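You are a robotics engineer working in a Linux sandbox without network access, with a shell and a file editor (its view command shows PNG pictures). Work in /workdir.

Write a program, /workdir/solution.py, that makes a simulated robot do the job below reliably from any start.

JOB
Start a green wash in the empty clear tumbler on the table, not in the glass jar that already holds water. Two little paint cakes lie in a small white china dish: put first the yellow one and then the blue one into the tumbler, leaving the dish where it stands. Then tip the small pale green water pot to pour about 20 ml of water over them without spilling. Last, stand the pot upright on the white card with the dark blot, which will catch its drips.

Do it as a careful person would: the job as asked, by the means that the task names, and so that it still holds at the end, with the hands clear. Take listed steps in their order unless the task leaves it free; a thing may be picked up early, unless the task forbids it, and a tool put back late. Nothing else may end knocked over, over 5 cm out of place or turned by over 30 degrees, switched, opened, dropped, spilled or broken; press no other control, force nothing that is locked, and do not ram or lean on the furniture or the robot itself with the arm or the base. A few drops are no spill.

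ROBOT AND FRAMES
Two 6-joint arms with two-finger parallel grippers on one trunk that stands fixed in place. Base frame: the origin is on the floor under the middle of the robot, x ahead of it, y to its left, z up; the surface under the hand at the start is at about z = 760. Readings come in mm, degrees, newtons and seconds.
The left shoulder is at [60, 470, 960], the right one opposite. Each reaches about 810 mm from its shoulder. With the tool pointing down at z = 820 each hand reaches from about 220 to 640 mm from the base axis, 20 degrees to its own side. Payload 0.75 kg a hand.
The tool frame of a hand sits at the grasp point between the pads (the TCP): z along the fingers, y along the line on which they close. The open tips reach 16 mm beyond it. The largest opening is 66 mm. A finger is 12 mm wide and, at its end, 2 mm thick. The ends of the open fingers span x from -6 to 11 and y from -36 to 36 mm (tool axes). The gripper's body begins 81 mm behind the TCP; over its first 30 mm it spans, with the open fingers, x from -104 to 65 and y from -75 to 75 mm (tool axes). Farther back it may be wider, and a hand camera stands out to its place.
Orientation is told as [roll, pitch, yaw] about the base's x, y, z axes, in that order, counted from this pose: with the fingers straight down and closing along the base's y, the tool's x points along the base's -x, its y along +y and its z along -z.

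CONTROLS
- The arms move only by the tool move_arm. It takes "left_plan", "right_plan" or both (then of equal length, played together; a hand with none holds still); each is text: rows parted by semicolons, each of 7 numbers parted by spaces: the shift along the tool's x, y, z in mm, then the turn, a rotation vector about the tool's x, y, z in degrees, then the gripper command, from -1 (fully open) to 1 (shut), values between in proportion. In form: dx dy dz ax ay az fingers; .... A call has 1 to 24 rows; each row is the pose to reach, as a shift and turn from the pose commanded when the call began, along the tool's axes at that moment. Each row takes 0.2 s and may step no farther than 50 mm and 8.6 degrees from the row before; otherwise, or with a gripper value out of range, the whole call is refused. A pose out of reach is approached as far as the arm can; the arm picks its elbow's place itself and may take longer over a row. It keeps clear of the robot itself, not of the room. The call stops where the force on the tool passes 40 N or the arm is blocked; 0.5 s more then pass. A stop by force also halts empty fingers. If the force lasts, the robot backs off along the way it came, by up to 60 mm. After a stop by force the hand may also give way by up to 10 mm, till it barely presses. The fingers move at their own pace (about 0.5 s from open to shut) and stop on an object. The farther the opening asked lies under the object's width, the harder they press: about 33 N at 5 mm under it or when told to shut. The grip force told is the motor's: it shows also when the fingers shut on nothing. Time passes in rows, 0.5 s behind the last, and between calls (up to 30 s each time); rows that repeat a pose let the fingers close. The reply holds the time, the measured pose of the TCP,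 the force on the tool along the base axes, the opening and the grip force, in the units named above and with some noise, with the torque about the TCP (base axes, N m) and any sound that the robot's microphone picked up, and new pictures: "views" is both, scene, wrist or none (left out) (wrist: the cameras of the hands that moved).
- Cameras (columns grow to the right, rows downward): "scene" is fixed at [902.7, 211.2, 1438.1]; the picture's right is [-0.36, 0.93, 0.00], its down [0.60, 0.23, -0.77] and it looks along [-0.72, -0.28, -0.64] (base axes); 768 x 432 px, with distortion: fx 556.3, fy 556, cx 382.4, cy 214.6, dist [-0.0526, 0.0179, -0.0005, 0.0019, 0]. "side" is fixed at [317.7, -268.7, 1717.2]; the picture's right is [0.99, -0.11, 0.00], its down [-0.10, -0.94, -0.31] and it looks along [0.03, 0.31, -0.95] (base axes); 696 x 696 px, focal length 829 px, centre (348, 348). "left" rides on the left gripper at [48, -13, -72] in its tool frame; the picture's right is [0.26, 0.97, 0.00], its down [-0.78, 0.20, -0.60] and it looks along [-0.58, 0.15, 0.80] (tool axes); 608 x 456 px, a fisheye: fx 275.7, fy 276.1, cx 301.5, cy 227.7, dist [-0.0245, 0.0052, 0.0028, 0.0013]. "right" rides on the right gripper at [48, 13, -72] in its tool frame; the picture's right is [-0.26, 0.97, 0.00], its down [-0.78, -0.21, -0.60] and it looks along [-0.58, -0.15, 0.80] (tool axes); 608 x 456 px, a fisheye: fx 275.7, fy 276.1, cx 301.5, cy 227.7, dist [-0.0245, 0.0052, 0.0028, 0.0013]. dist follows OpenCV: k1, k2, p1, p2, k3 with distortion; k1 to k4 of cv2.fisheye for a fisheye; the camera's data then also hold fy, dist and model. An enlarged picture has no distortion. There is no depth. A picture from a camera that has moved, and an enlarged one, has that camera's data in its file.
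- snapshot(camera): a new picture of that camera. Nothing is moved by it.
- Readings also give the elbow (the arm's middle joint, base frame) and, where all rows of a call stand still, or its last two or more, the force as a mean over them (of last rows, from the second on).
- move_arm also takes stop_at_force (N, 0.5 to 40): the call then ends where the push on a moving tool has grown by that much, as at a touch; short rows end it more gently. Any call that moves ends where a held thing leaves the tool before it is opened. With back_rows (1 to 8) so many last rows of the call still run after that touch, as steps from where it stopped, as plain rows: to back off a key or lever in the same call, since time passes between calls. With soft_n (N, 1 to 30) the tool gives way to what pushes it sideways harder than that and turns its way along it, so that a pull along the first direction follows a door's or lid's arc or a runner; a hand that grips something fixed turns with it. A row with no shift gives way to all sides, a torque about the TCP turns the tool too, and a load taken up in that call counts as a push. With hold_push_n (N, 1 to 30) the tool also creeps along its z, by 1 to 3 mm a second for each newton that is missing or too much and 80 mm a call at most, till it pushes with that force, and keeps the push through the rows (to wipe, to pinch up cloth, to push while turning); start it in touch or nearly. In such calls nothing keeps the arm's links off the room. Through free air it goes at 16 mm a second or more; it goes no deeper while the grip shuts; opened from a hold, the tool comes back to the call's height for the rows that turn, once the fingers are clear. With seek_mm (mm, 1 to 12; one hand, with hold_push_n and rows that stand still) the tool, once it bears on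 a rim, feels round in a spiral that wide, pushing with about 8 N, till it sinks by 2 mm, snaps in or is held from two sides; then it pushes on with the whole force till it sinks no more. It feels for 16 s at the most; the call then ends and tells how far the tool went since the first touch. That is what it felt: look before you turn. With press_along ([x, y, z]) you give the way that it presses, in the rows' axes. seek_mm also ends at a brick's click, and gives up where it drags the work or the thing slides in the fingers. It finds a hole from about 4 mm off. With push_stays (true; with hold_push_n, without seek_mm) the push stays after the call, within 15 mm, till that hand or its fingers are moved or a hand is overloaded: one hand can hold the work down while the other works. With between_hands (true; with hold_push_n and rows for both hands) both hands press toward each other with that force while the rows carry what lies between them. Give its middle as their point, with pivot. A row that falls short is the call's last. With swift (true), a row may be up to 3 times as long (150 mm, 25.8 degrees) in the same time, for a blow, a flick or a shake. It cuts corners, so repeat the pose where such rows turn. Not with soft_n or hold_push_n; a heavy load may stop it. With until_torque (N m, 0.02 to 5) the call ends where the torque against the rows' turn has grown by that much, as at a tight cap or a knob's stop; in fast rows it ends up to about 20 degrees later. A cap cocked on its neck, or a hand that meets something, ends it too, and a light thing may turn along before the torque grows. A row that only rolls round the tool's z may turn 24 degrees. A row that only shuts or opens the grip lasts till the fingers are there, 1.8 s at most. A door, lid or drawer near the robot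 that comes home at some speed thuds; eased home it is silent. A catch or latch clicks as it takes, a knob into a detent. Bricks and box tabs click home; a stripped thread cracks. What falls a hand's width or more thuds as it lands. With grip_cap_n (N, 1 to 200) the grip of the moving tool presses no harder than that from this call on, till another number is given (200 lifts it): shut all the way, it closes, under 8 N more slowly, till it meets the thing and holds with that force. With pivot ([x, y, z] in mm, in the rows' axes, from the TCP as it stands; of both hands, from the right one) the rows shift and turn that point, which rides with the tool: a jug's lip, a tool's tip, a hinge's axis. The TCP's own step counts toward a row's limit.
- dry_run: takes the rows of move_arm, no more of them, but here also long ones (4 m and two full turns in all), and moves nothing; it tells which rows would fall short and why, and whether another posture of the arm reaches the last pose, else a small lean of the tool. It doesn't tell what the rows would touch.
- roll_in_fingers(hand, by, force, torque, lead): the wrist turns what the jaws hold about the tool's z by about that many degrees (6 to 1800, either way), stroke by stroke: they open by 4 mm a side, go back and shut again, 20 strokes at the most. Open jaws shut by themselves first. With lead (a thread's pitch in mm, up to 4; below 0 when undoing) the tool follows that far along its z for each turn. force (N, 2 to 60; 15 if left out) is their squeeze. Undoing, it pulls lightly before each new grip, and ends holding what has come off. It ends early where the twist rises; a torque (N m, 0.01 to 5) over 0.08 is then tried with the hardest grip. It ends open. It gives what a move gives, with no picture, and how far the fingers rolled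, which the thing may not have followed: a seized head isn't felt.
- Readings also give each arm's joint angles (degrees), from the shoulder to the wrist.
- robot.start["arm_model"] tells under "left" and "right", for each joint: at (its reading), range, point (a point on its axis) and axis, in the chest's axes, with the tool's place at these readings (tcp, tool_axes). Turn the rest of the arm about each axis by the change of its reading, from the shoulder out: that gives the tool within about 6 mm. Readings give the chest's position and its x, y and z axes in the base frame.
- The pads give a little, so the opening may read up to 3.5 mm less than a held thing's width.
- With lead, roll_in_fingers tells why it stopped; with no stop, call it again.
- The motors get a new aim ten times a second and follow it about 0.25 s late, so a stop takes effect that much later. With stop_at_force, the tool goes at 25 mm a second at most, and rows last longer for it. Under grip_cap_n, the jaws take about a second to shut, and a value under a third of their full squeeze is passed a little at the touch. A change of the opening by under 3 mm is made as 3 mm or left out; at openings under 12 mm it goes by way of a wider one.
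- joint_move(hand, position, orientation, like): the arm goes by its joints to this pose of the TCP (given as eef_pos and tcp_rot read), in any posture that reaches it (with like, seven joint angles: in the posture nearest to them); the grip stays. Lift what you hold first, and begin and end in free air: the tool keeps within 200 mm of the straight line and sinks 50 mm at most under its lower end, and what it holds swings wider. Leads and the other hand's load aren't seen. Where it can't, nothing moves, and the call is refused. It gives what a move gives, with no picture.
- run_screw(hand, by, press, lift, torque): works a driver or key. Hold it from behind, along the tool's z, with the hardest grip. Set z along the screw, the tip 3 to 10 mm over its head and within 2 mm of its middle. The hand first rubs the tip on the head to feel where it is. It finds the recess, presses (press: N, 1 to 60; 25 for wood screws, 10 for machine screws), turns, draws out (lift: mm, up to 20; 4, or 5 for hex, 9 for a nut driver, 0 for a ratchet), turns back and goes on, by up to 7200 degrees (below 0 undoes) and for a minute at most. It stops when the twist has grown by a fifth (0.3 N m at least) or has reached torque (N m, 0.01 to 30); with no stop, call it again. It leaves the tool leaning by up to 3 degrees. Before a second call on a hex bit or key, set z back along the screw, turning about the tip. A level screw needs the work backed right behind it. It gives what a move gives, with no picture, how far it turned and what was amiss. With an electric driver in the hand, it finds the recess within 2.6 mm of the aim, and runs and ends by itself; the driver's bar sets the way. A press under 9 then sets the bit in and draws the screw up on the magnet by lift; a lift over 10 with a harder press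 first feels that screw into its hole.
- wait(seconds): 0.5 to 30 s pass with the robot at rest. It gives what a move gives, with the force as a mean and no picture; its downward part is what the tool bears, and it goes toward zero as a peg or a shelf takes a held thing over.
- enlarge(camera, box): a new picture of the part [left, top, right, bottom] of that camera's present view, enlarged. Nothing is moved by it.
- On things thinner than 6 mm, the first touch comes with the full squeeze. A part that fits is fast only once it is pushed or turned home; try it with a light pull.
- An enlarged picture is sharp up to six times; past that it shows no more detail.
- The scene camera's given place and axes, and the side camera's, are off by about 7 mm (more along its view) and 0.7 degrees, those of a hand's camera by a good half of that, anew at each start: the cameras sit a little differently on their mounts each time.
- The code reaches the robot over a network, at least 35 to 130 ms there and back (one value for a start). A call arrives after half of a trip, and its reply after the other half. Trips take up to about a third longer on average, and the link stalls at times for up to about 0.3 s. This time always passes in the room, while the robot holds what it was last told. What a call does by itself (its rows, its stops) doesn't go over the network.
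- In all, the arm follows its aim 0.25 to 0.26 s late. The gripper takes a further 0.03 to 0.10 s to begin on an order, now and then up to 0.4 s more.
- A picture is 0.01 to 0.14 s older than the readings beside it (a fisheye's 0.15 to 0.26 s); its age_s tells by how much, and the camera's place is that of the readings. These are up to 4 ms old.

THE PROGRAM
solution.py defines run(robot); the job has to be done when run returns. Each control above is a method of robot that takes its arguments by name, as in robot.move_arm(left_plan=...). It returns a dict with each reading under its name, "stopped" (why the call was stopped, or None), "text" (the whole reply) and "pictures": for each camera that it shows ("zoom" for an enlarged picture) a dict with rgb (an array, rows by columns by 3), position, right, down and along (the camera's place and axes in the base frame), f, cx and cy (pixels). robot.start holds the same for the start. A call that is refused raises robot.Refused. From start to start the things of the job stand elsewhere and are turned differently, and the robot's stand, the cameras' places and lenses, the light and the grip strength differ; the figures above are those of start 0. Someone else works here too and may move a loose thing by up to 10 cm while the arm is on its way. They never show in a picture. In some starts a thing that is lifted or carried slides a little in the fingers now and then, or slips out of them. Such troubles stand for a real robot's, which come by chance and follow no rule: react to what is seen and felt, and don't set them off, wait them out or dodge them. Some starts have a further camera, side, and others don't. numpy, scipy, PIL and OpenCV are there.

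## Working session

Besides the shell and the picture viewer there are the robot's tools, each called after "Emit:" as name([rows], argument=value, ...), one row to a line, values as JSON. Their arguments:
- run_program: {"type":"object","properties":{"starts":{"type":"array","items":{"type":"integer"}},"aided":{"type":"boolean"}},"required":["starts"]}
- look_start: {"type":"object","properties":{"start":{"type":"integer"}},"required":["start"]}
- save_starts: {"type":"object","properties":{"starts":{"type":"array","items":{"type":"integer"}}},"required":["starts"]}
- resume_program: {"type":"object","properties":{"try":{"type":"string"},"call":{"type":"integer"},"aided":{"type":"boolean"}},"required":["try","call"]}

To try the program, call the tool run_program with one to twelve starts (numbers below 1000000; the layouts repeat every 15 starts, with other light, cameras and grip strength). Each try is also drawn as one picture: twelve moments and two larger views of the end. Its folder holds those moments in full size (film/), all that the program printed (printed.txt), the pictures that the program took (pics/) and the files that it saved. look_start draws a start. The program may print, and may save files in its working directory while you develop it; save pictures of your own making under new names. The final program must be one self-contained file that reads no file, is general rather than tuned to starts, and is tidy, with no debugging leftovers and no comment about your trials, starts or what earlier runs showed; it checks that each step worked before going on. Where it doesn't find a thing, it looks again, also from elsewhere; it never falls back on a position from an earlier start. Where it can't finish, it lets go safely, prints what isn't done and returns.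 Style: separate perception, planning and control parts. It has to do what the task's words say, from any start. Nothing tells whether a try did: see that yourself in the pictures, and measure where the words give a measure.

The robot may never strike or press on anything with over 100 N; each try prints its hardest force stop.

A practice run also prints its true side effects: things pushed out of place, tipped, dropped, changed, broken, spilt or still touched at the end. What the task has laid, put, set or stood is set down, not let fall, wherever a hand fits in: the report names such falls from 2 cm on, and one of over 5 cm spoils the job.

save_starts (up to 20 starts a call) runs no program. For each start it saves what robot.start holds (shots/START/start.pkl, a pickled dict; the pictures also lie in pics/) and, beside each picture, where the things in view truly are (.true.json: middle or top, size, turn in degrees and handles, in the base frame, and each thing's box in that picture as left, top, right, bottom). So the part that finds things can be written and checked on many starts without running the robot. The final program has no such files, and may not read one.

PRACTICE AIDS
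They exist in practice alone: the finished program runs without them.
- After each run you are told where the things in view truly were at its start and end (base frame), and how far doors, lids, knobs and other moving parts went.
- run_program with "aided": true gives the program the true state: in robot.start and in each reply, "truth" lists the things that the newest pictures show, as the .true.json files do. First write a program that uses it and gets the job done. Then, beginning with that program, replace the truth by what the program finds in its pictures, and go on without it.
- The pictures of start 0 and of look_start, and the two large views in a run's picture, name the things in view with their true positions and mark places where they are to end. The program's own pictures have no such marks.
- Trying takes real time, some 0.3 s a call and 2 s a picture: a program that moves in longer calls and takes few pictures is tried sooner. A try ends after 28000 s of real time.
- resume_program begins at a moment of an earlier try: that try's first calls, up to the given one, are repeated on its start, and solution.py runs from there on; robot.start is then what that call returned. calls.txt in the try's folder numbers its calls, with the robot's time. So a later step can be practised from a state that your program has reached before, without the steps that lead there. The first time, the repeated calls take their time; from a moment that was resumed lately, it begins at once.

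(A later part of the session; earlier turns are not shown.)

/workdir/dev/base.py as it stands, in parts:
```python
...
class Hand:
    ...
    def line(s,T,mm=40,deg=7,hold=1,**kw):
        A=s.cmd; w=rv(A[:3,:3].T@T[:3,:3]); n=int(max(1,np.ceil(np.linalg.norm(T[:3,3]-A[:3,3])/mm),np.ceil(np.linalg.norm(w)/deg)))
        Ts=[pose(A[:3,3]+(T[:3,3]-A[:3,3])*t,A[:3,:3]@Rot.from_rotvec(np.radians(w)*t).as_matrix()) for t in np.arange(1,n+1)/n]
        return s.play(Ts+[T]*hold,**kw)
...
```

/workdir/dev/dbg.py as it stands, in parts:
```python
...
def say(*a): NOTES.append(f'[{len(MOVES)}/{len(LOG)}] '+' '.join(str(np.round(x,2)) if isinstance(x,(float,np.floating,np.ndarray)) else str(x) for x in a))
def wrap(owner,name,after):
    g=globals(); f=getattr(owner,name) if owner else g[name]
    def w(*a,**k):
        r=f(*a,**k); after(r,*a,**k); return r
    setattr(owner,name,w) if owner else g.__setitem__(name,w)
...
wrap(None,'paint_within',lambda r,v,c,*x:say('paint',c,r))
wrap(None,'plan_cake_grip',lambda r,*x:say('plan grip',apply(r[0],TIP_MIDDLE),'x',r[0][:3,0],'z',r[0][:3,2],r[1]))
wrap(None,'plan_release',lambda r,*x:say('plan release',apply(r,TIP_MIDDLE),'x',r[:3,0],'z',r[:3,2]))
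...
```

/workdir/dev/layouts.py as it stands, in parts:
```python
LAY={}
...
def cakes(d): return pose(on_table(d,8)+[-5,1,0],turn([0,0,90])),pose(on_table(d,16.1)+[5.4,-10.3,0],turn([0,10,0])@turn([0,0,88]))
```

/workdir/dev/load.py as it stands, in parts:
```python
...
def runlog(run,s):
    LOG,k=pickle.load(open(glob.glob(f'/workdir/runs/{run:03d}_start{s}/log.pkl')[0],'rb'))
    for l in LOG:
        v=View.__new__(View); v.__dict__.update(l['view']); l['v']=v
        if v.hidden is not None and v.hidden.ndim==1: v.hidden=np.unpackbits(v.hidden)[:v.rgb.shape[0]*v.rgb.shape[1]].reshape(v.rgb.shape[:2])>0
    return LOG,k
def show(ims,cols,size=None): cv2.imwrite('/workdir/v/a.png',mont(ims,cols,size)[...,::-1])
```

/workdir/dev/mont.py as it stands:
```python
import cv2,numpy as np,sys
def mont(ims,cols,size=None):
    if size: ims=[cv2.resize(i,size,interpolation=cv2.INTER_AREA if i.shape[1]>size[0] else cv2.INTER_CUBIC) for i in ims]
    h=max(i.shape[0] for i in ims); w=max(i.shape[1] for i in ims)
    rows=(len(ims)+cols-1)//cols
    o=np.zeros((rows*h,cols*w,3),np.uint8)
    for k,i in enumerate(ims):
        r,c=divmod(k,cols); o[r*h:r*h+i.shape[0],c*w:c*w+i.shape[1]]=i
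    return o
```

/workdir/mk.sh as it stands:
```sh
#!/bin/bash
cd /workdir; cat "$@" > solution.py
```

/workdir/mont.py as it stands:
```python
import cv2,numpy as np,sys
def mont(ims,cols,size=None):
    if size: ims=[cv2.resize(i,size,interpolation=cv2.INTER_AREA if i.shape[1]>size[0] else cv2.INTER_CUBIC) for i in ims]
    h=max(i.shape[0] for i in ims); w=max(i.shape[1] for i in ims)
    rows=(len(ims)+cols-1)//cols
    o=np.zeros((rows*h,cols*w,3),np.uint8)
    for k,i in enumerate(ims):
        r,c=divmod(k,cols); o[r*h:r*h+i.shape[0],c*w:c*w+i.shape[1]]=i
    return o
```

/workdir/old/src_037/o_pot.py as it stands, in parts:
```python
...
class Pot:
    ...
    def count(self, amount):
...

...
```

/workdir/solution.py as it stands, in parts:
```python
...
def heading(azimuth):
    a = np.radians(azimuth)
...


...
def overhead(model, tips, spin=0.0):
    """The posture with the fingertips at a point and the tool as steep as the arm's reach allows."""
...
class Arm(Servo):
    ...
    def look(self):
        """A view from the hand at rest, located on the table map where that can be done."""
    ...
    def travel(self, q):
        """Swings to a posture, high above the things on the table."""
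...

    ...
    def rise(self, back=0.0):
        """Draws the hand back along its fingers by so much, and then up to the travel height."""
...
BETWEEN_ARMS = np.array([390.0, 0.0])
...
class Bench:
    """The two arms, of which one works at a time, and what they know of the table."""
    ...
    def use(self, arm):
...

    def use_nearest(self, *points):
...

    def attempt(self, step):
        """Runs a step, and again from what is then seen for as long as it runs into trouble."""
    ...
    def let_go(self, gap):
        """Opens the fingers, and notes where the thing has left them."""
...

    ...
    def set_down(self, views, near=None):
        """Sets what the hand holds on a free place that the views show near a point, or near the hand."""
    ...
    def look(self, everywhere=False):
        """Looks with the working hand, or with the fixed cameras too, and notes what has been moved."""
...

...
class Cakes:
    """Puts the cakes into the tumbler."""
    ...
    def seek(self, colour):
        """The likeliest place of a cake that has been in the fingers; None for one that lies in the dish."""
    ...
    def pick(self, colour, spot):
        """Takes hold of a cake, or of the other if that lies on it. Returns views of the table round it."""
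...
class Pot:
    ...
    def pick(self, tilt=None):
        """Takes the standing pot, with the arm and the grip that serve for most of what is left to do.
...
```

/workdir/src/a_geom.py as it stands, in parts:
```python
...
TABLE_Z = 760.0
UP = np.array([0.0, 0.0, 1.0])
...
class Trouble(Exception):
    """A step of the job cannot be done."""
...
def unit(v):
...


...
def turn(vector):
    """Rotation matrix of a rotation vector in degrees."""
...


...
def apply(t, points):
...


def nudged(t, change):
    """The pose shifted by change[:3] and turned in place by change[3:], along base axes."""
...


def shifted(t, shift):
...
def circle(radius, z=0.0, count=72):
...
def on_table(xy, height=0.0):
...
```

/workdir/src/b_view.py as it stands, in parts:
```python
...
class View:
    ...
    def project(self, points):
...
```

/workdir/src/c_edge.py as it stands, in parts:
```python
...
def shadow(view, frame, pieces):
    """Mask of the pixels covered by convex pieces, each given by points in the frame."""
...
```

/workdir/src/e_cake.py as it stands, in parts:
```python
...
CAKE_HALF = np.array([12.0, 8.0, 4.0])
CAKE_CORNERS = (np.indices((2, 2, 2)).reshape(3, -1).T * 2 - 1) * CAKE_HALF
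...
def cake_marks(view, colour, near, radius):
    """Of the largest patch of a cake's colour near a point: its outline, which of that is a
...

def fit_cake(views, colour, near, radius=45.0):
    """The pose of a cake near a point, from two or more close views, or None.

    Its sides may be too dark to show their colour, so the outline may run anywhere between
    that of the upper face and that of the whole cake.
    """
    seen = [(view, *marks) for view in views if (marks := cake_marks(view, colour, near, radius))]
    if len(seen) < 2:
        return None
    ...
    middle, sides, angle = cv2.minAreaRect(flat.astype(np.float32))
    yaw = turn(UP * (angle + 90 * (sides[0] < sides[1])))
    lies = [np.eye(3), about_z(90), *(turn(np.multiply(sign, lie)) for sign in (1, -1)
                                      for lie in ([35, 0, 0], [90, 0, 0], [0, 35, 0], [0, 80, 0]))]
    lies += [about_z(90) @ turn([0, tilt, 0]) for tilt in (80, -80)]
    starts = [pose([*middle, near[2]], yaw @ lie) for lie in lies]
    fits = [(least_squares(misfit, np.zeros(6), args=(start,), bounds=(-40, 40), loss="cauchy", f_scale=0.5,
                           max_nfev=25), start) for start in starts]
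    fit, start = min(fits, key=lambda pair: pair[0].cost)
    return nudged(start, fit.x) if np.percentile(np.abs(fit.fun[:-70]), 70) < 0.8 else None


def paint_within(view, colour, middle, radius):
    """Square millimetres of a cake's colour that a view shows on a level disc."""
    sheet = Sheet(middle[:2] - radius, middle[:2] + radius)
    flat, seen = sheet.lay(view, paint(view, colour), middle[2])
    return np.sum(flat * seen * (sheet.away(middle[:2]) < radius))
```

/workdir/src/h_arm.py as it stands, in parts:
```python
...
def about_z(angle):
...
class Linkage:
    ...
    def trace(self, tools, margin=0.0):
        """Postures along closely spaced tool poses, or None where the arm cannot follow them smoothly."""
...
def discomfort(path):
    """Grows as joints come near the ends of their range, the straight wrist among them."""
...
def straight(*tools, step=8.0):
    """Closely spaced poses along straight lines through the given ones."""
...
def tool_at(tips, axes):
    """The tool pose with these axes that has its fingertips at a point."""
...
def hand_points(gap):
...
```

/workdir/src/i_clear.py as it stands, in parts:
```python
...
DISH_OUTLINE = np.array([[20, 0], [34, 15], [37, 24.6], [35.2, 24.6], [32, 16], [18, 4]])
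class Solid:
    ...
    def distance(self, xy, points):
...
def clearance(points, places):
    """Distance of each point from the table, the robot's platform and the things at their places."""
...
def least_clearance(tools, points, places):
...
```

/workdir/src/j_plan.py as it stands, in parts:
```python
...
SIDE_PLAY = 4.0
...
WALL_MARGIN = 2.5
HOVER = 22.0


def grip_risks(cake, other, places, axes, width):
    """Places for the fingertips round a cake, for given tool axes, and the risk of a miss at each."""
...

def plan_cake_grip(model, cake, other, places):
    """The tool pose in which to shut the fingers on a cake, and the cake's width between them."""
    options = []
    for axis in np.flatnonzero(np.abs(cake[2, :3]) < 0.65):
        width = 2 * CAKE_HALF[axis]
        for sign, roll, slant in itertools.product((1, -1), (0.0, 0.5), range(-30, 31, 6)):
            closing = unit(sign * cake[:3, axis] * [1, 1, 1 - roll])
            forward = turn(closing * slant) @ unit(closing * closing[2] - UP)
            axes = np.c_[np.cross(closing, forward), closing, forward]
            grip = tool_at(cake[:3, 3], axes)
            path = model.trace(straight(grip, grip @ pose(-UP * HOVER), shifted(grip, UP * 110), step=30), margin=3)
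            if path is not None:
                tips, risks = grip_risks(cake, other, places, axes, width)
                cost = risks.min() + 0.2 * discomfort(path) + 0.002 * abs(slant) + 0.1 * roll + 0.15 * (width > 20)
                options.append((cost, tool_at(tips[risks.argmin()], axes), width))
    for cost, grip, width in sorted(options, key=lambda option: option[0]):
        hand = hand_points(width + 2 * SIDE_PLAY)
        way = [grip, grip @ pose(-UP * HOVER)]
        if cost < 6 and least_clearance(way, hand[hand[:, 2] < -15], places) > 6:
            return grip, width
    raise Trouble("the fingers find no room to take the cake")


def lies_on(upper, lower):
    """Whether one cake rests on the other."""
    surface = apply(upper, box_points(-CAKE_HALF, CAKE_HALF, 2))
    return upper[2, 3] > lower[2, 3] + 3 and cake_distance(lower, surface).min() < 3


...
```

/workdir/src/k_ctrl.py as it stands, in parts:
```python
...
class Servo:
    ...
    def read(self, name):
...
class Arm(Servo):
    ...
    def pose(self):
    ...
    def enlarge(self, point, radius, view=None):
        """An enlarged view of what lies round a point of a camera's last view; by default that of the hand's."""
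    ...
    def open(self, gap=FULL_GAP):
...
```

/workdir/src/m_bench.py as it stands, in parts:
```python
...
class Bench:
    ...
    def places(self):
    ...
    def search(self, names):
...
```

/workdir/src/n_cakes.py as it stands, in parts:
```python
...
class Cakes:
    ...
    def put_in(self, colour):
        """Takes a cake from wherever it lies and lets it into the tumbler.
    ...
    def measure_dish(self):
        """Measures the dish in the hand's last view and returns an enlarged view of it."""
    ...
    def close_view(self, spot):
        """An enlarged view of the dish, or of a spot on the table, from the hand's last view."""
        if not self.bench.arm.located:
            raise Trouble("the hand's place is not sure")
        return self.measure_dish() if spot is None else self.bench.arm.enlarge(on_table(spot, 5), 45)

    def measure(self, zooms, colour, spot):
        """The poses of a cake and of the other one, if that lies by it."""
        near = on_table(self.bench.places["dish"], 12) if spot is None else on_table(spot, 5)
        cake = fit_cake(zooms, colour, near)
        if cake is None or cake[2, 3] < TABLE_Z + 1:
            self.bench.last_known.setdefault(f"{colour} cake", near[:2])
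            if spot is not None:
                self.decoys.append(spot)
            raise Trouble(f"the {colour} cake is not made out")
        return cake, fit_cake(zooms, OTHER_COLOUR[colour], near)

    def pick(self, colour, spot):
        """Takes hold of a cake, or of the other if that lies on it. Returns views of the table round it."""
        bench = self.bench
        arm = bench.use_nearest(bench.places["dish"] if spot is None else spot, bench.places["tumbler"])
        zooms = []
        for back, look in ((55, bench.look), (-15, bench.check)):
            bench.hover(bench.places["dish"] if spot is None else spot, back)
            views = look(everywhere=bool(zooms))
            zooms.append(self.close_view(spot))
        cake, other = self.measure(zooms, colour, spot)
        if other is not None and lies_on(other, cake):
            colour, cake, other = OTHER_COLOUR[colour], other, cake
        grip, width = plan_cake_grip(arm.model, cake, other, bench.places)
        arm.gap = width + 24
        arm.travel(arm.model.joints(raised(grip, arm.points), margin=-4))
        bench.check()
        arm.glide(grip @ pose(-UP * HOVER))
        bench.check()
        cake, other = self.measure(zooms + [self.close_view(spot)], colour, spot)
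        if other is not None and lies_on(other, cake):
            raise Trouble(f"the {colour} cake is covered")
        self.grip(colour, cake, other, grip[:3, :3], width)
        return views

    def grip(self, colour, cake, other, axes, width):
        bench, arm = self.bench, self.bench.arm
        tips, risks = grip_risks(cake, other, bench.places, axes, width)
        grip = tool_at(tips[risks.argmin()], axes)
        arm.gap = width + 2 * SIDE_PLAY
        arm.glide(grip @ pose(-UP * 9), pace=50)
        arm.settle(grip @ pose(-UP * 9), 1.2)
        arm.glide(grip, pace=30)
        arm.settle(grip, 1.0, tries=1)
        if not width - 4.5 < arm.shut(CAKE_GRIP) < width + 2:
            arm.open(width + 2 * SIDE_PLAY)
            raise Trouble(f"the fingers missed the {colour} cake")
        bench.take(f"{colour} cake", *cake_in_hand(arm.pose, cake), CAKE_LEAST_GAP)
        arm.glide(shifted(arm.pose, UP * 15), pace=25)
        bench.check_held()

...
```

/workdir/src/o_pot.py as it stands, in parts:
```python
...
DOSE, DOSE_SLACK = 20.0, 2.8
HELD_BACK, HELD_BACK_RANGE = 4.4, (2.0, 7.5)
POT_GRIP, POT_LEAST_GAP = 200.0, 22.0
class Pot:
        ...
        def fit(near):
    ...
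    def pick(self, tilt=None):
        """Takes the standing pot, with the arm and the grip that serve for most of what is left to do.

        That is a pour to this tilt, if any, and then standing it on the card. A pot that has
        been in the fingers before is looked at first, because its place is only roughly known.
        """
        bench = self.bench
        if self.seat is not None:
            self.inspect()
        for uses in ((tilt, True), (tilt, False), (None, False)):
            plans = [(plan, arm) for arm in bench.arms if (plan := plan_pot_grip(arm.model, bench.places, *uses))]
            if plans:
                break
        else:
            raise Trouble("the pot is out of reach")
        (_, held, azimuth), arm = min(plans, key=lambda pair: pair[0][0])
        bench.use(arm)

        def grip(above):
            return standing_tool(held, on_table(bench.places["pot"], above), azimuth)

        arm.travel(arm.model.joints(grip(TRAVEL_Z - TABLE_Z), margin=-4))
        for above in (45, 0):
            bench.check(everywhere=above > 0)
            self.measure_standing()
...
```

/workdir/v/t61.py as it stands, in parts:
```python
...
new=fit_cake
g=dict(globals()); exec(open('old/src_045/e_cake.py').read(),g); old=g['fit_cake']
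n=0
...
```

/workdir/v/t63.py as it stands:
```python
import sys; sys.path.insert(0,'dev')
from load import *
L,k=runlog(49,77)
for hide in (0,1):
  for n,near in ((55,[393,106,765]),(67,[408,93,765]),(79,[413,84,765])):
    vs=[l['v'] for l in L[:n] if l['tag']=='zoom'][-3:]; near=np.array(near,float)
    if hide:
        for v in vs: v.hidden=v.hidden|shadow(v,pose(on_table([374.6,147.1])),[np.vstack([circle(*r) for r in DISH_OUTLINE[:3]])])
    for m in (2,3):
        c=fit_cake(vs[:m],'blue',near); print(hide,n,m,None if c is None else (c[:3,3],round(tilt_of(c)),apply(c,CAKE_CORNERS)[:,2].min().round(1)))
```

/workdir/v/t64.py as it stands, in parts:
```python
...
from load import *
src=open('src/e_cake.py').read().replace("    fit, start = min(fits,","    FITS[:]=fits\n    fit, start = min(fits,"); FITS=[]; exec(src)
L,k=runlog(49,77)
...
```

```bash
cd /workdir && cp old/e_cake_049.py src/e_cake.py && python3 - <<'E'
p='src/e_cake.py'; s=open(p).read()
old=s[s.index("    fit, start = min(fits,"):s.index("def paint_within")]
new='''    fit, start = min(fits, key=lambda pair: pair[0].cost * oddness(nudged(pair[1], pair[0].x)))
    return nudged(start, fit.x) if np.percentile(np.abs(fit.fun[:-6]), 70) < 0.8 else None


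'''
s=s.replace(old,new)
s=s.replace('''def fit_cake(views,''','''def oddness(cake):
    """Weighs a fit's cost: down for a cake that lies flat on the table, up for one that sinks into it."""
    lowest = np.sort(apply(cake, CAKE_CORNERS)[:, 2])[:4] - TABLE_Z
    return 0.4 if np.abs(lowest).max() < 2.5 else 3.0 if lowest[0] < -3 else 1.0


def fit_cake(views,''')
open(p,'w').write(s)
p='src/n_cakes.py'; s=open(p).read()
old=s[s.index("        if not self.bench.arm.located:"):s.index("    def measure(self, zooms")]
new='''        bench = self.bench
        if not bench.arm.located:
            raise Trouble("the hand's place is not sure")
        if spot is None:
            return self.measure_dish()
        zoom = bench.arm.enlarge(on_table(spot, 5), 45)
        dish = np.vstack([circle(*ring) for ring in DISH_OUTLINE])
        zoom.hidden |= shadow(zoom, pose(on_table(bench.places["dish"])), [dish])
        return zoom

'''
open(p,'w').write(s.replace(old,new))
E
sed -i 's/^HELD_BACK, HELD_BACK_RANGE = 4.4,/HELD_BACK, HELD_BACK_RANGE = 4.0,/' src/o_pot.py; python3 v/t63.py | sed 's/np.float64//g'
sed -i 's#old/src_045/e_cake.py#old/e_cake_049.py#; s/>0.05/>0.3/' v/t61.py
(timeout 500 python3 v/t61.py 46 > v/t61a.txt 2>&1 &  timeout 500 python3 v/t61.py 45 > v/t61b.txt 2>&1; wait); cat v/t61a.txt v/t61b.txt | cut -c1-220
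```

```text
0 55 2 (array([392.76, 104.72, 772.7 ]), 39, (760.5))
0 55 3 (array([392.76, 104.72, 772.7 ]), 39, (760.5))
0 67 2 (array([408.4 ,  93.15, 763.15]), 2, (758.5))
0 67 3 (array([407.94,  93.35, 764.06]), 6, (758.5))
0 79 2 (array([412.21,  85.3 , 766.88]), 21, (760.2))
0 79 3 (array([412.88,  84.64, 763.61]), 2, (759.3))
1 55 2 (array([392.01, 107.14, 763.9 ]), 7, (758.5))
1 55 3 (array([392.01, 107.14, 763.9 ]), 7, (758.5))
1 67 2 (array([408.4 ,  93.15, 763.15]), 2, (758.5))
1 67 3 (array([407.94,  93.35, 764.06]), 6, (758.5))
1 79 2 (array([412.21,  85.3 , 766.88]), 21, (760.2))
1 79 3 (array([412.88,  84.64, 763.61]), 2, (759.3))
n 96
n 86
```

```bash
cd /workdir && sed -i 's/    return 0.4 if np.abs(lowest).max() < 2.5 else 3.0 if lowest\[0\] < -3 else 1.0/    return 3.0 if lowest[0] < -3.5 else 0.4 if lowest[-1] < 2.5 else 1.0/' src/e_cake.py && python3 v/t63.py | sed 's/np.float64//g' | tail -6
cat > dev/cakedrop.py <<'E'

# ---- deliberate releases of a cake round the dish (dev only)
def _run(robot):
    bench=Bench(robot); cakes=Cakes(bench); bench.attempt(bench.survey)
    rng=np.random.default_rng(int(abs(bench.places['dish'][0]*7+bench.places['pot'][1]*13)))
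    def fetch():
        if bench.in_hand is None: cakes.pick('blue',cakes.seek('blue'))
    for trial in range(9):
        n=len(NOTES)
        try: bench.attempt(fetch)
        except Trouble as t: print(trial,'LOST',t); break
        c=[l for l in NOTES[n:] if '] cake blue [' in l][-1].split('blue')[1]
        at=np.array(c.split(']')[0].strip(' [').split(),float); up=float(c.split('up')[1].strip(' []0').split(']')[0].split()[2])
        print(trial,bench.in_hand,'r',np.linalg.norm(at[:2]-bench.places['dish']).round(),'z',at[2].round(),'up',up)
        arm=bench.arm
        if trial==8: break
        while True:
            xy=bench.places['dish']+rng.uniform(25,55)*heading(rng.uniform(0,360))[:2]
            if np.linalg.norm(xy-bench.places['tumbler'])>95: break
        arm.rise(); arm.travel(overhead(arm.model,on_table(xy,rng.uniform(100,125)),rng.uniform(-60,60)))
        bench.let_go(40); arm.rise(); arm.open()
    bench.attempt(bench.withdraw)
E
./mk.sh src/*.py dev/dbg.py dev/cakedrop.py; python3 -m py_compile solution.py
```

```text
1 55 2 (array([392.01, 107.14, 763.9 ]), 7, (758.5))
1 55 3 (array([392.01, 107.14, 763.9 ]), 7, (758.5))
1 67 2 (array([408.4 ,  93.15, 763.15]), 2, (758.5))
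1 67 3 (array([407.94,  93.35, 764.06]), 6, (758.5))
1 79 2 (array([413.53,  83.98, 762.56]), 15, (756.6))
1 79 3 (array([412.88,  84.64, 763.61]), 2, (759.3))
```

Emit:
run_program(starts=[2,9,5,3])

```text
start 2: the program ran to its end; ended at 410 s after 225 calls; force stops 0; side effects: none; picture: runs/050_start2/film.png
truly, at the start (base frame, mm): lemon yellow cake middle [370.0, 151.0, 768.0], turned -90.0 degrees; spare rinsing glass middle [338.0, 45.0, 806.0], turned -76.0 degrees; cobalt blue cake middle [381.0, 140.0, 776.0], turned -92.0 degrees; celadon water pot middle [440.0, -54.0, 787.0], turned -117.0 degrees; blotted card middle [351.0, -229.0, 761.0], turned 147.0 degrees; china tinting dish middle [375.0, 150.0, 772.0], turned -90.0 degrees; quill pen middle [534.0, 189.0, 763.0], turned -91.0 degrees; brown pencil stub middle [546.0, 183.0, 762.0], turned -92.0 degrees; fine red brush middle [559.0, 189.0, 761.0], turned -91.0 degrees; dip pen middle [575.0, 178.0, 764.0], turned -90.0 degrees; slant palette middle [626.0, 183.0, 772.0], turned -90.0 degrees; gilt ink stick middle [624.0, 103.0, 764.0], turned -90.0 degrees; gamboge lump middle [636.0, 170.0, 776.0], turned -90.0 degrees; right ribbon tab middle [628.0, 116.0, 763.0], turned to -1.0 degrees (shut 0.0, open 50.0); wooden cover middle [625.0, 181.0, 763.0], turned -90.0 degrees; natural sponge middle [625.0, 275.0, 779.0]
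truly, at the end (base frame, mm): lemon yellow cake middle [367.0, 151.0, 768.0], turned -89.0 degrees; spare rinsing glass middle [338.0, 45.0, 806.0], turned -76.0 degrees; cobalt blue cake middle [696.0, 35.0, 764.0], turned -26.0 degrees; celadon water pot middle [440.0, -54.0, 787.0], turned -117.0 degrees; blotted card middle [351.0, -229.0, 761.0], turned 147.0 degrees; embosser lever middle [567.0, -460.0, 969.0], turned to -0.0 degrees (shut 0.0, open 50.0); watercolour block middle [532.0, 485.0, 765.0], turned -87.0 degrees; embossing die middle [632.0, -460.0, 817.0], slid to 0.0 (shut 0.0, open 12.0); china tinting dish middle [375.0, 149.0, 772.0], turned -89.0 degrees
truly, parts that move: right ribbon tab turns from 0 (shut) to 50 (open) degrees: -1 at the start, -1 to -1 on the way, -1 at the end; left ribbon tab turns from 0 (shut) to 50 (open) degrees: -0 at the start, -0 to -0 on the way, -0 at the end; embosser lever turns from 0 (shut) to 50 (open) degrees: -0 at the start, -0 to -0 on the way, -0 at the end; embossing die slides from 0 (shut) to 12 (open) mm: 0 at the start, 0 to 0 on the way, 0 at the end; brass drawer pull turns from 0 (shut) to 85 (open) degrees: 0 at the start, 0 to 0 on the way, 0 at the end; colour box lid turns from 0 (shut) to 100 (open) degrees: -0 at the start, -0 to -0 on the way, -0 at the end; brass hook turns from 0 (shut) to 80 (open) degrees: -0 at the start, -0 to -0 on the way, -0 at the end
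0 blue cake r 11.0 z 776.0 up 0.98
1 blue cake r 45.0 z 764.0 up 1.0
2 blue cake r 91.0 z 763.0 up 1.0
3 blue cake r 108.0 z 768.0 up 0.03
Trying again: a place to look from is out of reach.
Trying again: a place to look from is out of reach.
Trying again: a place to look from is out of reach.
Trying again: a place to look from is out of reach.
Trying again: a place to look from is out of reach.
Trying again: a place to look from is out of reach.
Trying again: a place to look from is out of reach.
Trying again: a place to look from is out of reach.
Trying again: a place to look from is out of reach.
Trying again: a place to look from is out of reach.
Trying again: a place to look from is out of reach.
4 LOST a place to look from is out of reach

start 9: the program ran to its end; ended at 463 s after 289 calls; force stops 0; side effects: none; picture: runs/050_start9/film.png
truly, at the start (base frame, mm): lemon yellow cake middle [470.0, 151.0, 768.0], turned -90.0 degrees; spare rinsing glass middle [400.0, -14.0, 806.0], turned -40.0 degrees; cobalt blue cake middle [480.0, 140.0, 776.0], turned -92.0 degrees; celadon water pot middle [479.0, -122.0, 787.0], turned 24.0 degrees; blotted card middle [372.0, -177.0, 761.0], turned 60.0 degrees; china tinting dish middle [475.0, 150.0, 772.0], turned -90.0 degrees; trial card middle [590.0, -185.0, 761.0], turned -94.0 degrees; quill pen middle [634.0, 189.0, 763.0], turned -91.0 degrees; brown pencil stub middle [646.0, 183.0, 762.0], turned -92.0 degrees
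truly, at the end (base frame, mm): lemon yellow cake middle [469.0, 151.0, 768.0], turned -91.0 degrees; spare rinsing glass middle [370.0, 35.0, 806.0], turned -35.0 degrees; cobalt blue cake middle [449.0, 17.0, 764.0], turned 167.0 degrees; celadon water pot middle [479.0, -122.0, 787.0], turned 24.0 degrees; blotted card middle [372.0, -177.0, 761.0], turned 60.0 degrees; embosser lever middle [667.0, -460.0, 969.0], turned to -0.0 degrees (shut 0.0, open 50.0)
truly, parts that move: right ribbon tab turns from 0 (shut) to 50 (open) degrees: -1 at the start, -1 to -1 on the way, -1 at the end; embosser lever turns from 0 (shut) to 50 (open) degrees: -0 at the start, -0 to -0 on the way, -0 at the end; left ribbon tab turns from 0 (shut) to 50 (open) degrees: -0 at the start, -0 to -0 on the way, -0 at the end; brass hook turns from 0 (shut) to 80 (open) degrees: -0 at the start, -0 to -0 on the way, -0 at the end
0 blue cake r 11.0 z 776.0 up 0.98
1 blue cake r 130.0 z 771.0 up 0.01
2 blue cake r 115.0 z 768.0 up 0.02
3 blue cake r 56.0 z 768.0 up 0.02
Trying again: the fingers find no room to take the cake.
Trying again: the fingers find no room to take the cake.
Trying again: the fingers find no room to take the cake.
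Trying again: the fingers find no room to take the cake.
Trying again: the fingers find no room to take the cake.
Trying again: the fingers find no room to take the cake.
Trying again: the fingers find no room to take the cake.
Trying again: the fingers find no room to take the cake.
Trying again: the fingers find no room to take the cake.
Trying again: the fingers find no room to take the cake.
Trying again: the fingers find no room to take the cake.
4 LOST the fingers find no room to take the cake

start 5: the program ran to its end; ended at 560 s after 318 calls; force stops 0; side effects: none; picture: runs/050_start5/film.png
truly, at the start (base frame, mm): lemon yellow cake middle [420.0, 201.0, 768.0], turned -90.0 degrees; spare rinsing glass middle [493.0, 3.0, 806.0], turned -166.0 degrees; cobalt blue cake middle [431.0, 190.0, 776.0], turned -92.0 degrees; celadon water pot middle [488.0, -94.0, 787.0], turned -113.0 degrees; blotted card middle [371.0, -165.0, 761.0], turned -111.0 degrees; china tinting dish middle [425.0, 200.0, 772.0], turned -90.0 degrees
truly, at the end (base frame, mm): lemon yellow cake middle [421.0, 217.0, 768.0], turned -94.0 degrees; spare rinsing glass middle [493.0, 3.0, 806.0], turned -166.0 degrees; cobalt blue cake middle [231.0, 1.0, 50.0], turned 0.0 degrees; celadon water pot middle [488.0, -94.0, 787.0], turned -113.0 degrees; blotted card middle [371.0, -165.0, 761.0], turned -111.0 degrees; embosser lever middle [617.0, -410.0, 969.0], turned to -0.0 degrees (shut 0.0, open 50.0); china tinting dish middle [430.0, 215.0, 772.0], turned -89.0 degrees; watercolour block middle [582.0, 535.0, 765.0], turned -87.0 degrees
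truly, parts that move: right ribbon tab turns from 0 (shut) to 50 (open) degrees: -1 at the start, -1 to -1 on the way, -1 at the end; embosser lever turns from 0 (shut) to 50 (open) degrees: -0 at the start, -0 to -0 on the way, -0 at the end; embossing die slides from 0 (shut) to 12 (open) mm: 0 at the start, 0 to 0 on the way, 0 at the end; left ribbon tab turns from 0 (shut) to 50 (open) degrees: -0 at the start, -0 to -0 on the way, -0 at the end
0 blue cake r 11.0 z 776.0 up 0.98
1 blue cake r 8.0 z 773.0 up 0.91
2 blue cake r 119.0 z 763.0 up 1.0
3 blue cake r 71.0 z 764.0 up 1.0
Trying again: the fingers missed the blue cake.
4 blue cake r 8.0 z 771.0 up 0.04
Trying again: the blue cake is not found.
Trying again: a place to look from is out of reach.
Trying again: a place to look from is out of reach.
Trying again: a place to look from is out of reach.
Trying again: a place to look from is out of reach.
Trying again: a place to look from is out of reach.
Trying again: a place to look from is out of reach.
Trying again: a place to look from is out of reach.
Trying again: a place to look from is out of reach.
Trying again: a place to look from is out of reach.
Trying again: a place to look from is out of reach.
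5 LOST a place to look from is out of reach

start 3: the program ran to its end; ended at 464 s after 259 calls; force stops 0; side effects: none; picture: runs/050_start3/film.png
truly, at the start (base frame, mm): lemon yellow cake middle [370.0, 351.0, 768.0], turned -90.0 degrees; spare rinsing glass middle [286.0, 230.0, 806.0], turned -23.0 degrees; cobalt blue cake middle [380.0, 340.0, 776.0], turned -92.0 degrees; celadon water pot middle [438.0, 167.0, 787.0], turned 112.0 degrees; blotted card middle [304.0, 30.0, 761.0], turned 27.0 degrees; embosser lever middle [567.0, -260.0, 969.0], turned to -0.0 degrees (shut 0.0, open 50.0); china tinting dish middle [375.0, 350.0, 772.0], turned -90.0 degrees; embossing die middle [632.0, -260.0, 817.0], slid to 0.0 (shut 0.0, open 12.0); quill pen middle [534.0, 389.0, 763.0], turned -91.0 degrees; brown pencil stub middle [546.0, 383.0, 762.0], turned -92.0 degrees; fine red brush middle [559.0, 389.0, 761.0], turned -91.0 degrees; dip pen middle [575.0, 378.0, 764.0], turned -90.0 degrees
truly, at the end (base frame, mm): lemon yellow cake middle [366.0, 348.0, 768.0], turned -97.0 degrees; spare rinsing glass middle [286.0, 230.0, 806.0], turned -23.0 degrees; cobalt blue cake middle [422.0, 287.0, 764.0], turned -159.0 degrees; celadon water pot middle [438.0, 167.0, 787.0], turned 112.0 degrees; blotted card middle [304.0, 30.0, 761.0], turned 27.0 degrees; china tinting dish middle [375.0, 346.0, 772.0], turned -90.0 degrees; embosser lever middle [567.0, -260.0, 969.0], turned to -0.0 degrees (shut 0.0, open 50.0); quill pen middle [534.0, 389.0, 763.0], turned -91.0 degrees; brown pencil stub middle [546.0, 383.0, 762.0], turned -92.0 degrees; fine red brush middle [559.0, 389.0, 761.0], turned -91.0 degrees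; dip pen middle [575.0, 378.0, 764.0], turned -90.0 degrees
truly, parts that move: embosser lever turns from 0 (shut) to 50 (open) degrees: -0 at the start, -0 to -0 on the way, -0 at the end; embossing die slides from 0 (shut) to 12 (open) mm: 0 at the start, 0 to 0 on the way, 0 at the end; right ribbon tab turns from 0 (shut) to 50 (open) degrees: -1 at the start, -1 to -1 on the way, -1 at the end; brass hook turns from 0 (shut) to 80 (open) degrees: -0 at the start, -0 to -0 on the way, -0 at the end; left ribbon tab turns from 0 (shut) to 50 (open) degrees: -0 at the start, -0 to -0 on the way, -0 at the end; colour box drawer slides from 0 (shut) to 110 (open) mm: 0 at the start, 0 to 0 on the way, 0 at the end
0 blue cake r 11.0 z 776.0 up 0.98
1 blue cake r 14.0 z 772.0 up 0.88
2 blue cake r 245.0 z 763.0 up 1.0
3 blue cake r 10.0 z 770.0 up 0.99
4 blue cake r 59.0 z 764.0 up 1.0
5 blue cake r 102.0 z 767.0 up -0.01
6 blue cake r 145.0 z 764.0 up 1.0
7 blue cake r 56.0 z 767.0 up -0.02
8 blue cake r 75.0 z 764.0 up 1.0
```

```bash
cd /workdir; grep -v glide runs/050_start9/notes.txt | grep -B14 -m1 "no room" | cut -c1-140; grep -E "MOVED" runs/050_start9/notes.txt runs/050_start5/notes.txt | cut -c1-140; python3 - <<'E'
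import sys,re; sys.path.insert(0,'dev')
from load import *
L,k=runlog(50,9)
N=open('runs/050_start9/notes.txt').read()
n=int(re.search(r'\[\d+/(\d+)\] TROUBLE the fingers find no room',N)[1])
vs=[l['v'] for l in L[:n] if l['tag']=='zoom'][-2:]; near=np.array([449,17,765.])
c=fit_cake(vs,'blue',near); ims=[]
for v in vs:
    im=v.rgb.copy(); m=cake_marks(v,'blue',near,45)
    for p in m[0]: cv2.circle(im,tuple(p.astype(int)),1,(255,255,0),-1)
    for p in m[2]: cv2.circle(im,tuple(p.astype(int)),1,(255,0,255),-1)
    px=v.project(apply(c,CAKE_CORNERS))
    for a in range(8):
        for b in range(a):
            if bin(a^b).count('1')==1: cv2.line(im,tuple(px[a].astype(int)),tuple(px[b].astype(int)),(255,0,0),1)
    ims.append(im)
show(ims,2,(400,400))
E
```

```text
[73/42] spots blue [array([521.69, 180.03])]
[77/48] cake blue [523.79 177.89 767.8 ] long [-0.75  0.67 -0.01] up [0.67 0.75 0.02] 0
[77/48] cake yellow None 0
[77/48] plan grip [528.25 173.87 769.22] x [-0.74  0.66 -0.1 ] z [ 0.09 -0.05 -0.99] 8.0
[81/51] cake blue [523.85 177.85 767.67] long [-0.75  0.67 -0.02] up [0.66 0.75 0.02] 0
[81/51] cake yellow None 0
[85/51] shut 7.3 tips [530.79 172.99 770.21]
[89/51] open 40.3 tips [482.36 106.08 868.09]
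[91/51] open 66.0 tips [482.85 105.71 882.97]
[91/51] ===== fetch clock 241.4 cpu 72.57
[93/54] spots blue [array([449.39,  19.58])]
[95/55] MOVED tumbler [399.15 -14.67] [369.15  34.33]
[97/60] cake blue [448.62  17.14 763.84] long [-0.97  0.23  0.01] up [ 0.01 -0.02  1.  ] 0
[97/60] cake yellow None 0
[97/60] TROUBLE the fingers find no room to take the cake
runs/050_start9/notes.txt:[95/55] MOVED tumbler [399.15 -14.67] [369.15  34.33]
runs/050_start5/notes.txt:[111/66] MOVED dish [428.09 197.55] [430.09 212.55]
```

View /workdir/v/a.png

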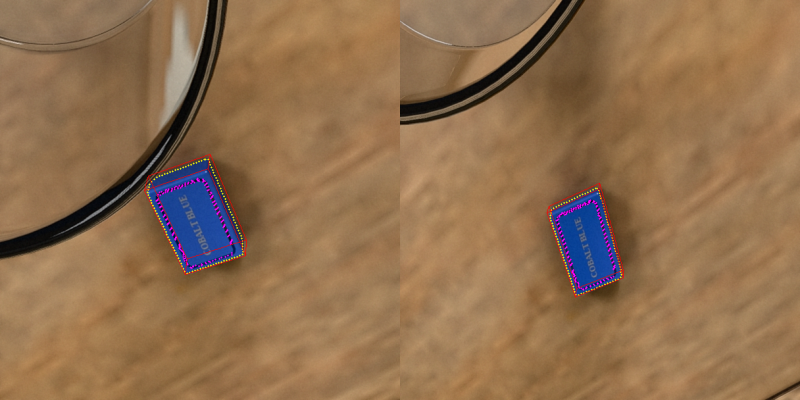

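```bash
cd /workdir && cat dev/layouts.py | head -20; sed -n '/^def discomfort/,$p' src/h_arm.py; cp src/j_plan.py old/j_plan_050.py
```

```text
LAY={}
for _s in range(15):
    import json
    _t={}
    for _f in glob.glob(f'/workdir/shots/{_s}/pics/*.true.json'):
        for _o in json.load(open(_f))['things']: _t[_o['name']]=np.array(_o['centre'][:2])
    LAY[_s]=dict(dish=_t['china tinting dish'],tumbler=_t['spare rinsing glass'],pot=_t['celadon water pot'],card=_t['blotted card'])
ST=pickle.load(open('/workdir/shots/0/start.pkl','rb')); KIN={h:Linkage(ST,h) for h in('left','right')}
def cakes(d): return pose(on_table(d,8)+[-5,1,0],turn([0,0,90])),pose(on_table(d,16.1)+[5.4,-10.3,0],turn([0,10,0])@turn([0,0,88]))
def discomfort(path):
    """Grows as joints come near the ends of their range, the straight wrist among them."""
    margin = np.minimum(path - JOINT_LOW, JOINT_HIGH - path).reshape(-1, 6).min(0)
    return np.exp(-margin / 8).sum()


def straight(*tools, step=8.0):
    """Closely spaced poses along straight lines through the given ones."""
    out = [tools[0]]
    for a, b in zip(tools, tools[1:]):
        count = int(np.max(np.divide(pose_gap(a, b), (step, step / 2.5)))) + 1
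        out += [blend(a, b, k / count) for k in range(1, count + 1)]
    return out


def tool_at(tips, axes):
    """The tool pose with these axes that has its fingertips at a point."""
    return pose(tips - axes @ TIP_MIDDLE, axes)


def box_points(low, high, step):
    """Points on the faces of a box."""
    axes = [np.linspace(a, b, int(np.ceil((b - a) / step)) + 1) for a, b in zip(low, high)]
    points = np.stack(np.meshgrid(*axes), -1).reshape(-1, 3)
    return points[np.any((points == low) | (points == high), axis=1)]


BODY = np.vstack([box_points(low, high, 12) for low, high in (
    ((-30, -75, -115), (30, 75, -81)),
    ((-104, -30, -150), (-30, 30, -81)),
    ((30, -35, -110), (65, 35, -62)),
    ((-45, -45, -200), (45, 45, -115)))])


def finger_points(gap, back):
    """Points on the outside of both fingers, at the given distances from their ends."""
    corners = finger_corners(gap, back)
    following = np.roll(corners, 1, axis=1)
    points = np.vstack([corners + part * (following - corners) for part in (0, 0.25, 0.5, 0.75)]).reshape(-1, 3)
    return np.vstack([points, points * [1, -1, 1]])


def hand_points(gap):
    return np.vstack([finger_points(gap, np.arange(0, 97, 6)), BODY])
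```

```bash
cd /workdir && python3 - <<'E'
p='src/j_plan.py'; s=open(p).read()
old=s[s.index("def plan_cake_grip("):s.index("def lies_on(")]
new='''def plan_cake_grip(model, cake, other, places, skews):
    """The tool pose in which to shut the fingers on a cake and the cake's width between them, or None.

    A skew turns the line on which the fingers close away from the cake's own: (about the vertical, upward).
    """
    options = []
    for axis in np.flatnonzero(np.abs(cake[2, :3]) < 0.65):
        width = 2 * CAKE_HALF[axis]
        hand = hand_points(width + 2 * SIDE_PLAY)
        hand = hand[hand[:, 2] < -15]
        for sign, roll, (twist, rise), slant in itertools.product((1, -1), (0.0, 0.5), skews, range(-30, 31, 6)):
            closing = unit(about_z(twist) @ (sign * cake[:3, axis] * [1, 1, 1 - roll]) + UP * np.radians(rise))
            forward = turn(closing * slant) @ unit(closing * closing[2] - UP)
            axes = np.c_[np.cross(closing, forward), closing, forward]
            grip = tool_at(cake[:3, 3], axes)
            path = model.trace(straight(grip, grip @ pose(-UP * HOVER), shifted(grip, UP * 110), step=30), margin=3)
            if path is None or least_clearance([grip], hand, places) < -3:
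                continue
            tips, risks = grip_risks(cake, other, places, axes, width)
            grip = tool_at(tips[risks.argmin()], axes)
            cost = (risks.min() + 0.2 * discomfort(path) + 0.002 * abs(slant) + 0.1 * roll + 0.15 * (width > 20)
                    + 0.02 * (abs(twist) + abs(rise)))
            if cost < 6 and least_clearance([grip, grip @ pose(-UP * HOVER)], hand, places) > 6:
                options.append((cost, grip, width))
    return min(options, key=lambda option: option[0])[1:] if options else None


'''
s=s.replace(old,new).replace('''HOVER = 22.0
''','''HOVER = 22.0
SQUARE, SKEWED = [(0, 0)], list(itertools.product((-18, 0, 18), (-13, 0, 13)))
''')
open(p,'w').write(s)
E
cat > v/t65.py <<'E'
exec(open('/workdir/dev/load.py').read()); exec(open('/workdir/dev/layouts.py').read())
rng=np.random.default_rng(int(sys.argv[1])); res=[]; t0=time.time()
while time.time()-t0<480:
    s=rng.integers(15); P=LAY[s]; r=rng.uniform(50,110); xy=P['tumbler']+r*heading(rng.uniform(0,360))[:2]
    cake=pose(on_table(xy,4),about_z(rng.uniform(0,180)))
    if clearance(apply(cake,CAKE_CORNERS)+UP*3,P).min()<0.5: continue
    arms=sorted(KIN.values(),key=lambda k:max(k.distance(xy),k.distance(P['tumbler']))); lvl=4; t=time.time()
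    for n,(sk,a) in enumerate(itertools.product((SQUARE,SKEWED),arms)):
        if plan_cake_grip(a,cake,None,P,sk): lvl=n; break
    res.append((r,lvl,time.time()-t))
np.save(f'/workdir/v/t65_{sys.argv[1]}.npy',res)
E
(python3 v/t65.py 1 & python3 v/t65.py 2; wait); python3 -c "
import numpy as np; d=np.vstack([np.load(f'/workdir/v/t65_{i}.npy') for i in (1,2)])
for lo in range(50,110,12):
    m=(d[:,0]>=lo)&(d[:,0]<lo+12); print(lo,m.sum(),np.bincount(d[m,1].astype(int),minlength=5))
print([round(d[d[:,1]==k,2].mean(),1) for k in range(5) if (d[:,1]==k).any()])"
```

```text
50 229 [119  18  42   6  44]
62 263 [179  19  36   4  25]
74 235 [169   6  26   2  32]
86 220 [157  11  36   4  12]
98 229 [161   7  24   1  36]
[np.float64(0.4), np.float64(0.4), np.float64(1.9), np.float64(1.9), np.float64(1.9)]
```

```bash
cd /workdir && cat > v/t66.py <<'E'
exec(open('/workdir/dev/load.py').read()); exec(open('/workdir/dev/layouts.py').read())
old=plan_cake_grip
src=open('src/j_plan.py').read(); g=dict(globals()); exec(src.replace('range(-30, 31, 6)','range(-48, 49, 6)'),g); wide=g['plan_cake_grip']
WIDE=list(itertools.product((-24,-12,0,12,24),(-22,-11,0,11,22)))
rng=np.random.default_rng(int(sys.argv[1])); res=[]; t0=time.time()
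while time.time()-t0<420:
    s=rng.integers(15); P=LAY[s]; r=rng.uniform(50,110); xy=P['tumbler']+r*heading(rng.uniform(0,360))[:2]
    cake=pose(on_table(xy,4),about_z(rng.uniform(0,180)))
    if clearance(apply(cake,CAKE_CORNERS)+UP*3,P).min()<0.5: continue
    arms=sorted(KIN.values(),key=lambda k:max(k.distance(xy),k.distance(P['tumbler']))); lvl=4; t=time.time()
    for n,(f,sk) in enumerate([(old,SQUARE),(old,SKEWED),(wide,SKEWED),(wide,WIDE)]):
        if any(f(a,cake,None,P,sk) for a in arms): lvl=n; break
    res.append((r,lvl,time.time()-t,min(k.distance(xy) for k in arms),xy[0],np.linalg.norm(xy-P['pot']),np.linalg.norm(xy-P['dish'])))
np.save(f'/workdir/v/t65_{sys.argv[1]}.npy',res)
E
(python3 v/t66.py 1 & python3 v/t66.py 2; wait); python3 -c "
import numpy as np; d=np.vstack([np.load(f'/workdir/v/t65_{i}.npy') for i in (1,2)]); np.set_printoptions(suppress=True,precision=0,linewidth=200)
for lo,hi in ((300,560),(560,600),(600,640),(640,680),(680,760)):
    m=(d[:,3]>=lo)&(d[:,3]<hi); print(lo,m.sum(),np.bincount(d[m,1].astype(int),minlength=5))
print([round(d[d[:,1]==k,2].mean(),1) for k in range(5) if (d[:,1]==k).any()]); print(d[d[:,1]==4][:12,[0,3,4,5,6]].T)"
```

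```text
300 245 [222  15   0   7   1]
560 92 [77 10  2  2  1]
600 42 [16 19  1  0  6]
640 28 [1 6 3 9 9]
680 6 [0 0 1 0 5]
[np.float64(0.5), np.float64(2.3), np.float64(2.4), np.float64(19.0), np.float64(11.0)]
[[ 79.  79. 100.  54.  74.  73.  51. 108.  52.  58. 108.  82.]
 [679. 653. 652. 626. 686. 262. 601. 657. 600. 617. 662. 697.]
 [562. 532. 526. 495. 561. 222. 475. 541. 469. 513. 548. 602.]
 [150. 114.  55. 105. 135. 237.  66.  46.  65.  50.  50. 127.]
 [253. 211. 211. 194. 171. 175. 173. 232. 174. 266. 234. 211.]]
```

```bash
cd /workdir && python3 - <<'E'
p='src/n_cakes.py'; s=open(p).read()
s=s.replace('''        arm = bench.use_nearest(bench.places["dish"] if spot is None else spot, bench.places["tumbler"])
''','''        bench.use_nearest(bench.places["dish"] if spot is None else spot, bench.places["tumbler"])
''')
s=s.replace('''        grip, width = plan_cake_grip(arm.model, cake, other, bench.places)
''','''        arm, grip, width = self.choose_grip(cake, other)
''')
s=s.replace('''    def grip(self, colour, cake,''','''    def choose_grip(self, cake, other):
        """The arm, its pose and the cake's width: for a square grip if either arm has room, else a skewed one."""
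        bench = self.bench
        for skews, arm in itertools.product((SQUARE, SKEWED), sorted(bench.arms, key=lambda arm: arm is not bench.arm)):
            if plan := plan_cake_grip(arm.model, cake, other, bench.places, skews):
                return bench.use(arm), *plan
        raise Trouble("the fingers find no room to take the cake")

    def grip(self, colour, cake,''')
open(p,'w').write(s)
p='dev/dbg.py'; s=open(p).read()
s=s.replace("wrap(None,'plan_cake_grip',lambda r,*x:say(","wrap(None,'plan_cake_grip',lambda r,*x:r and say(")
open(p,'w').write(s)
E
awk 'length>120' src/*.py
cat > dev/skew.py <<'E'

# ---- forced skewed grips and arm switches (dev only)
def _run(robot):
    global SQUARE,plan_cake_grip
    bench=Bench(robot); cakes=Cakes(bench); bench.attempt(bench.survey); real=plan_cake_grip
    def fetch():
        if bench.in_hand is None: fetch.views=cakes.pick('blue',cakes.seek('blue'))
    bench.attempt(fetch)
    for trial,skew in enumerate([(18,0),(0,13),(-18,13),(0,-13),(18,-13),(-18,0),(-18,-13)]):
        bench.attempt(lambda:bench.set_down(bench.look(everywhere=True),near=BETWEEN_ARMS+[20,40])); SQUARE=[skew]; n=len(NOTES)
        if trial%3==2:
            first=[]
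            def plan_cake_grip(model,*a):
                if not first: first.append(model); return None
                return real(model,*a)
        else: plan_cake_grip=real
        try: bench.attempt(fetch)
        except Trouble as t: print(trial,'LOST',t); break
        print(skew,bench.arm.side,[l.split('] ')[1][:9] for l in NOTES[n:] if '] shut' in l],end='; ')
    bench.attempt(lambda:cakes.put_in('blue')); bench.attempt(bench.withdraw); print('in')
E
./mk.sh src/*.py dev/dbg.py dev/skew.py; python3 -m py_compile solution.py
```

```text
(no output)
```

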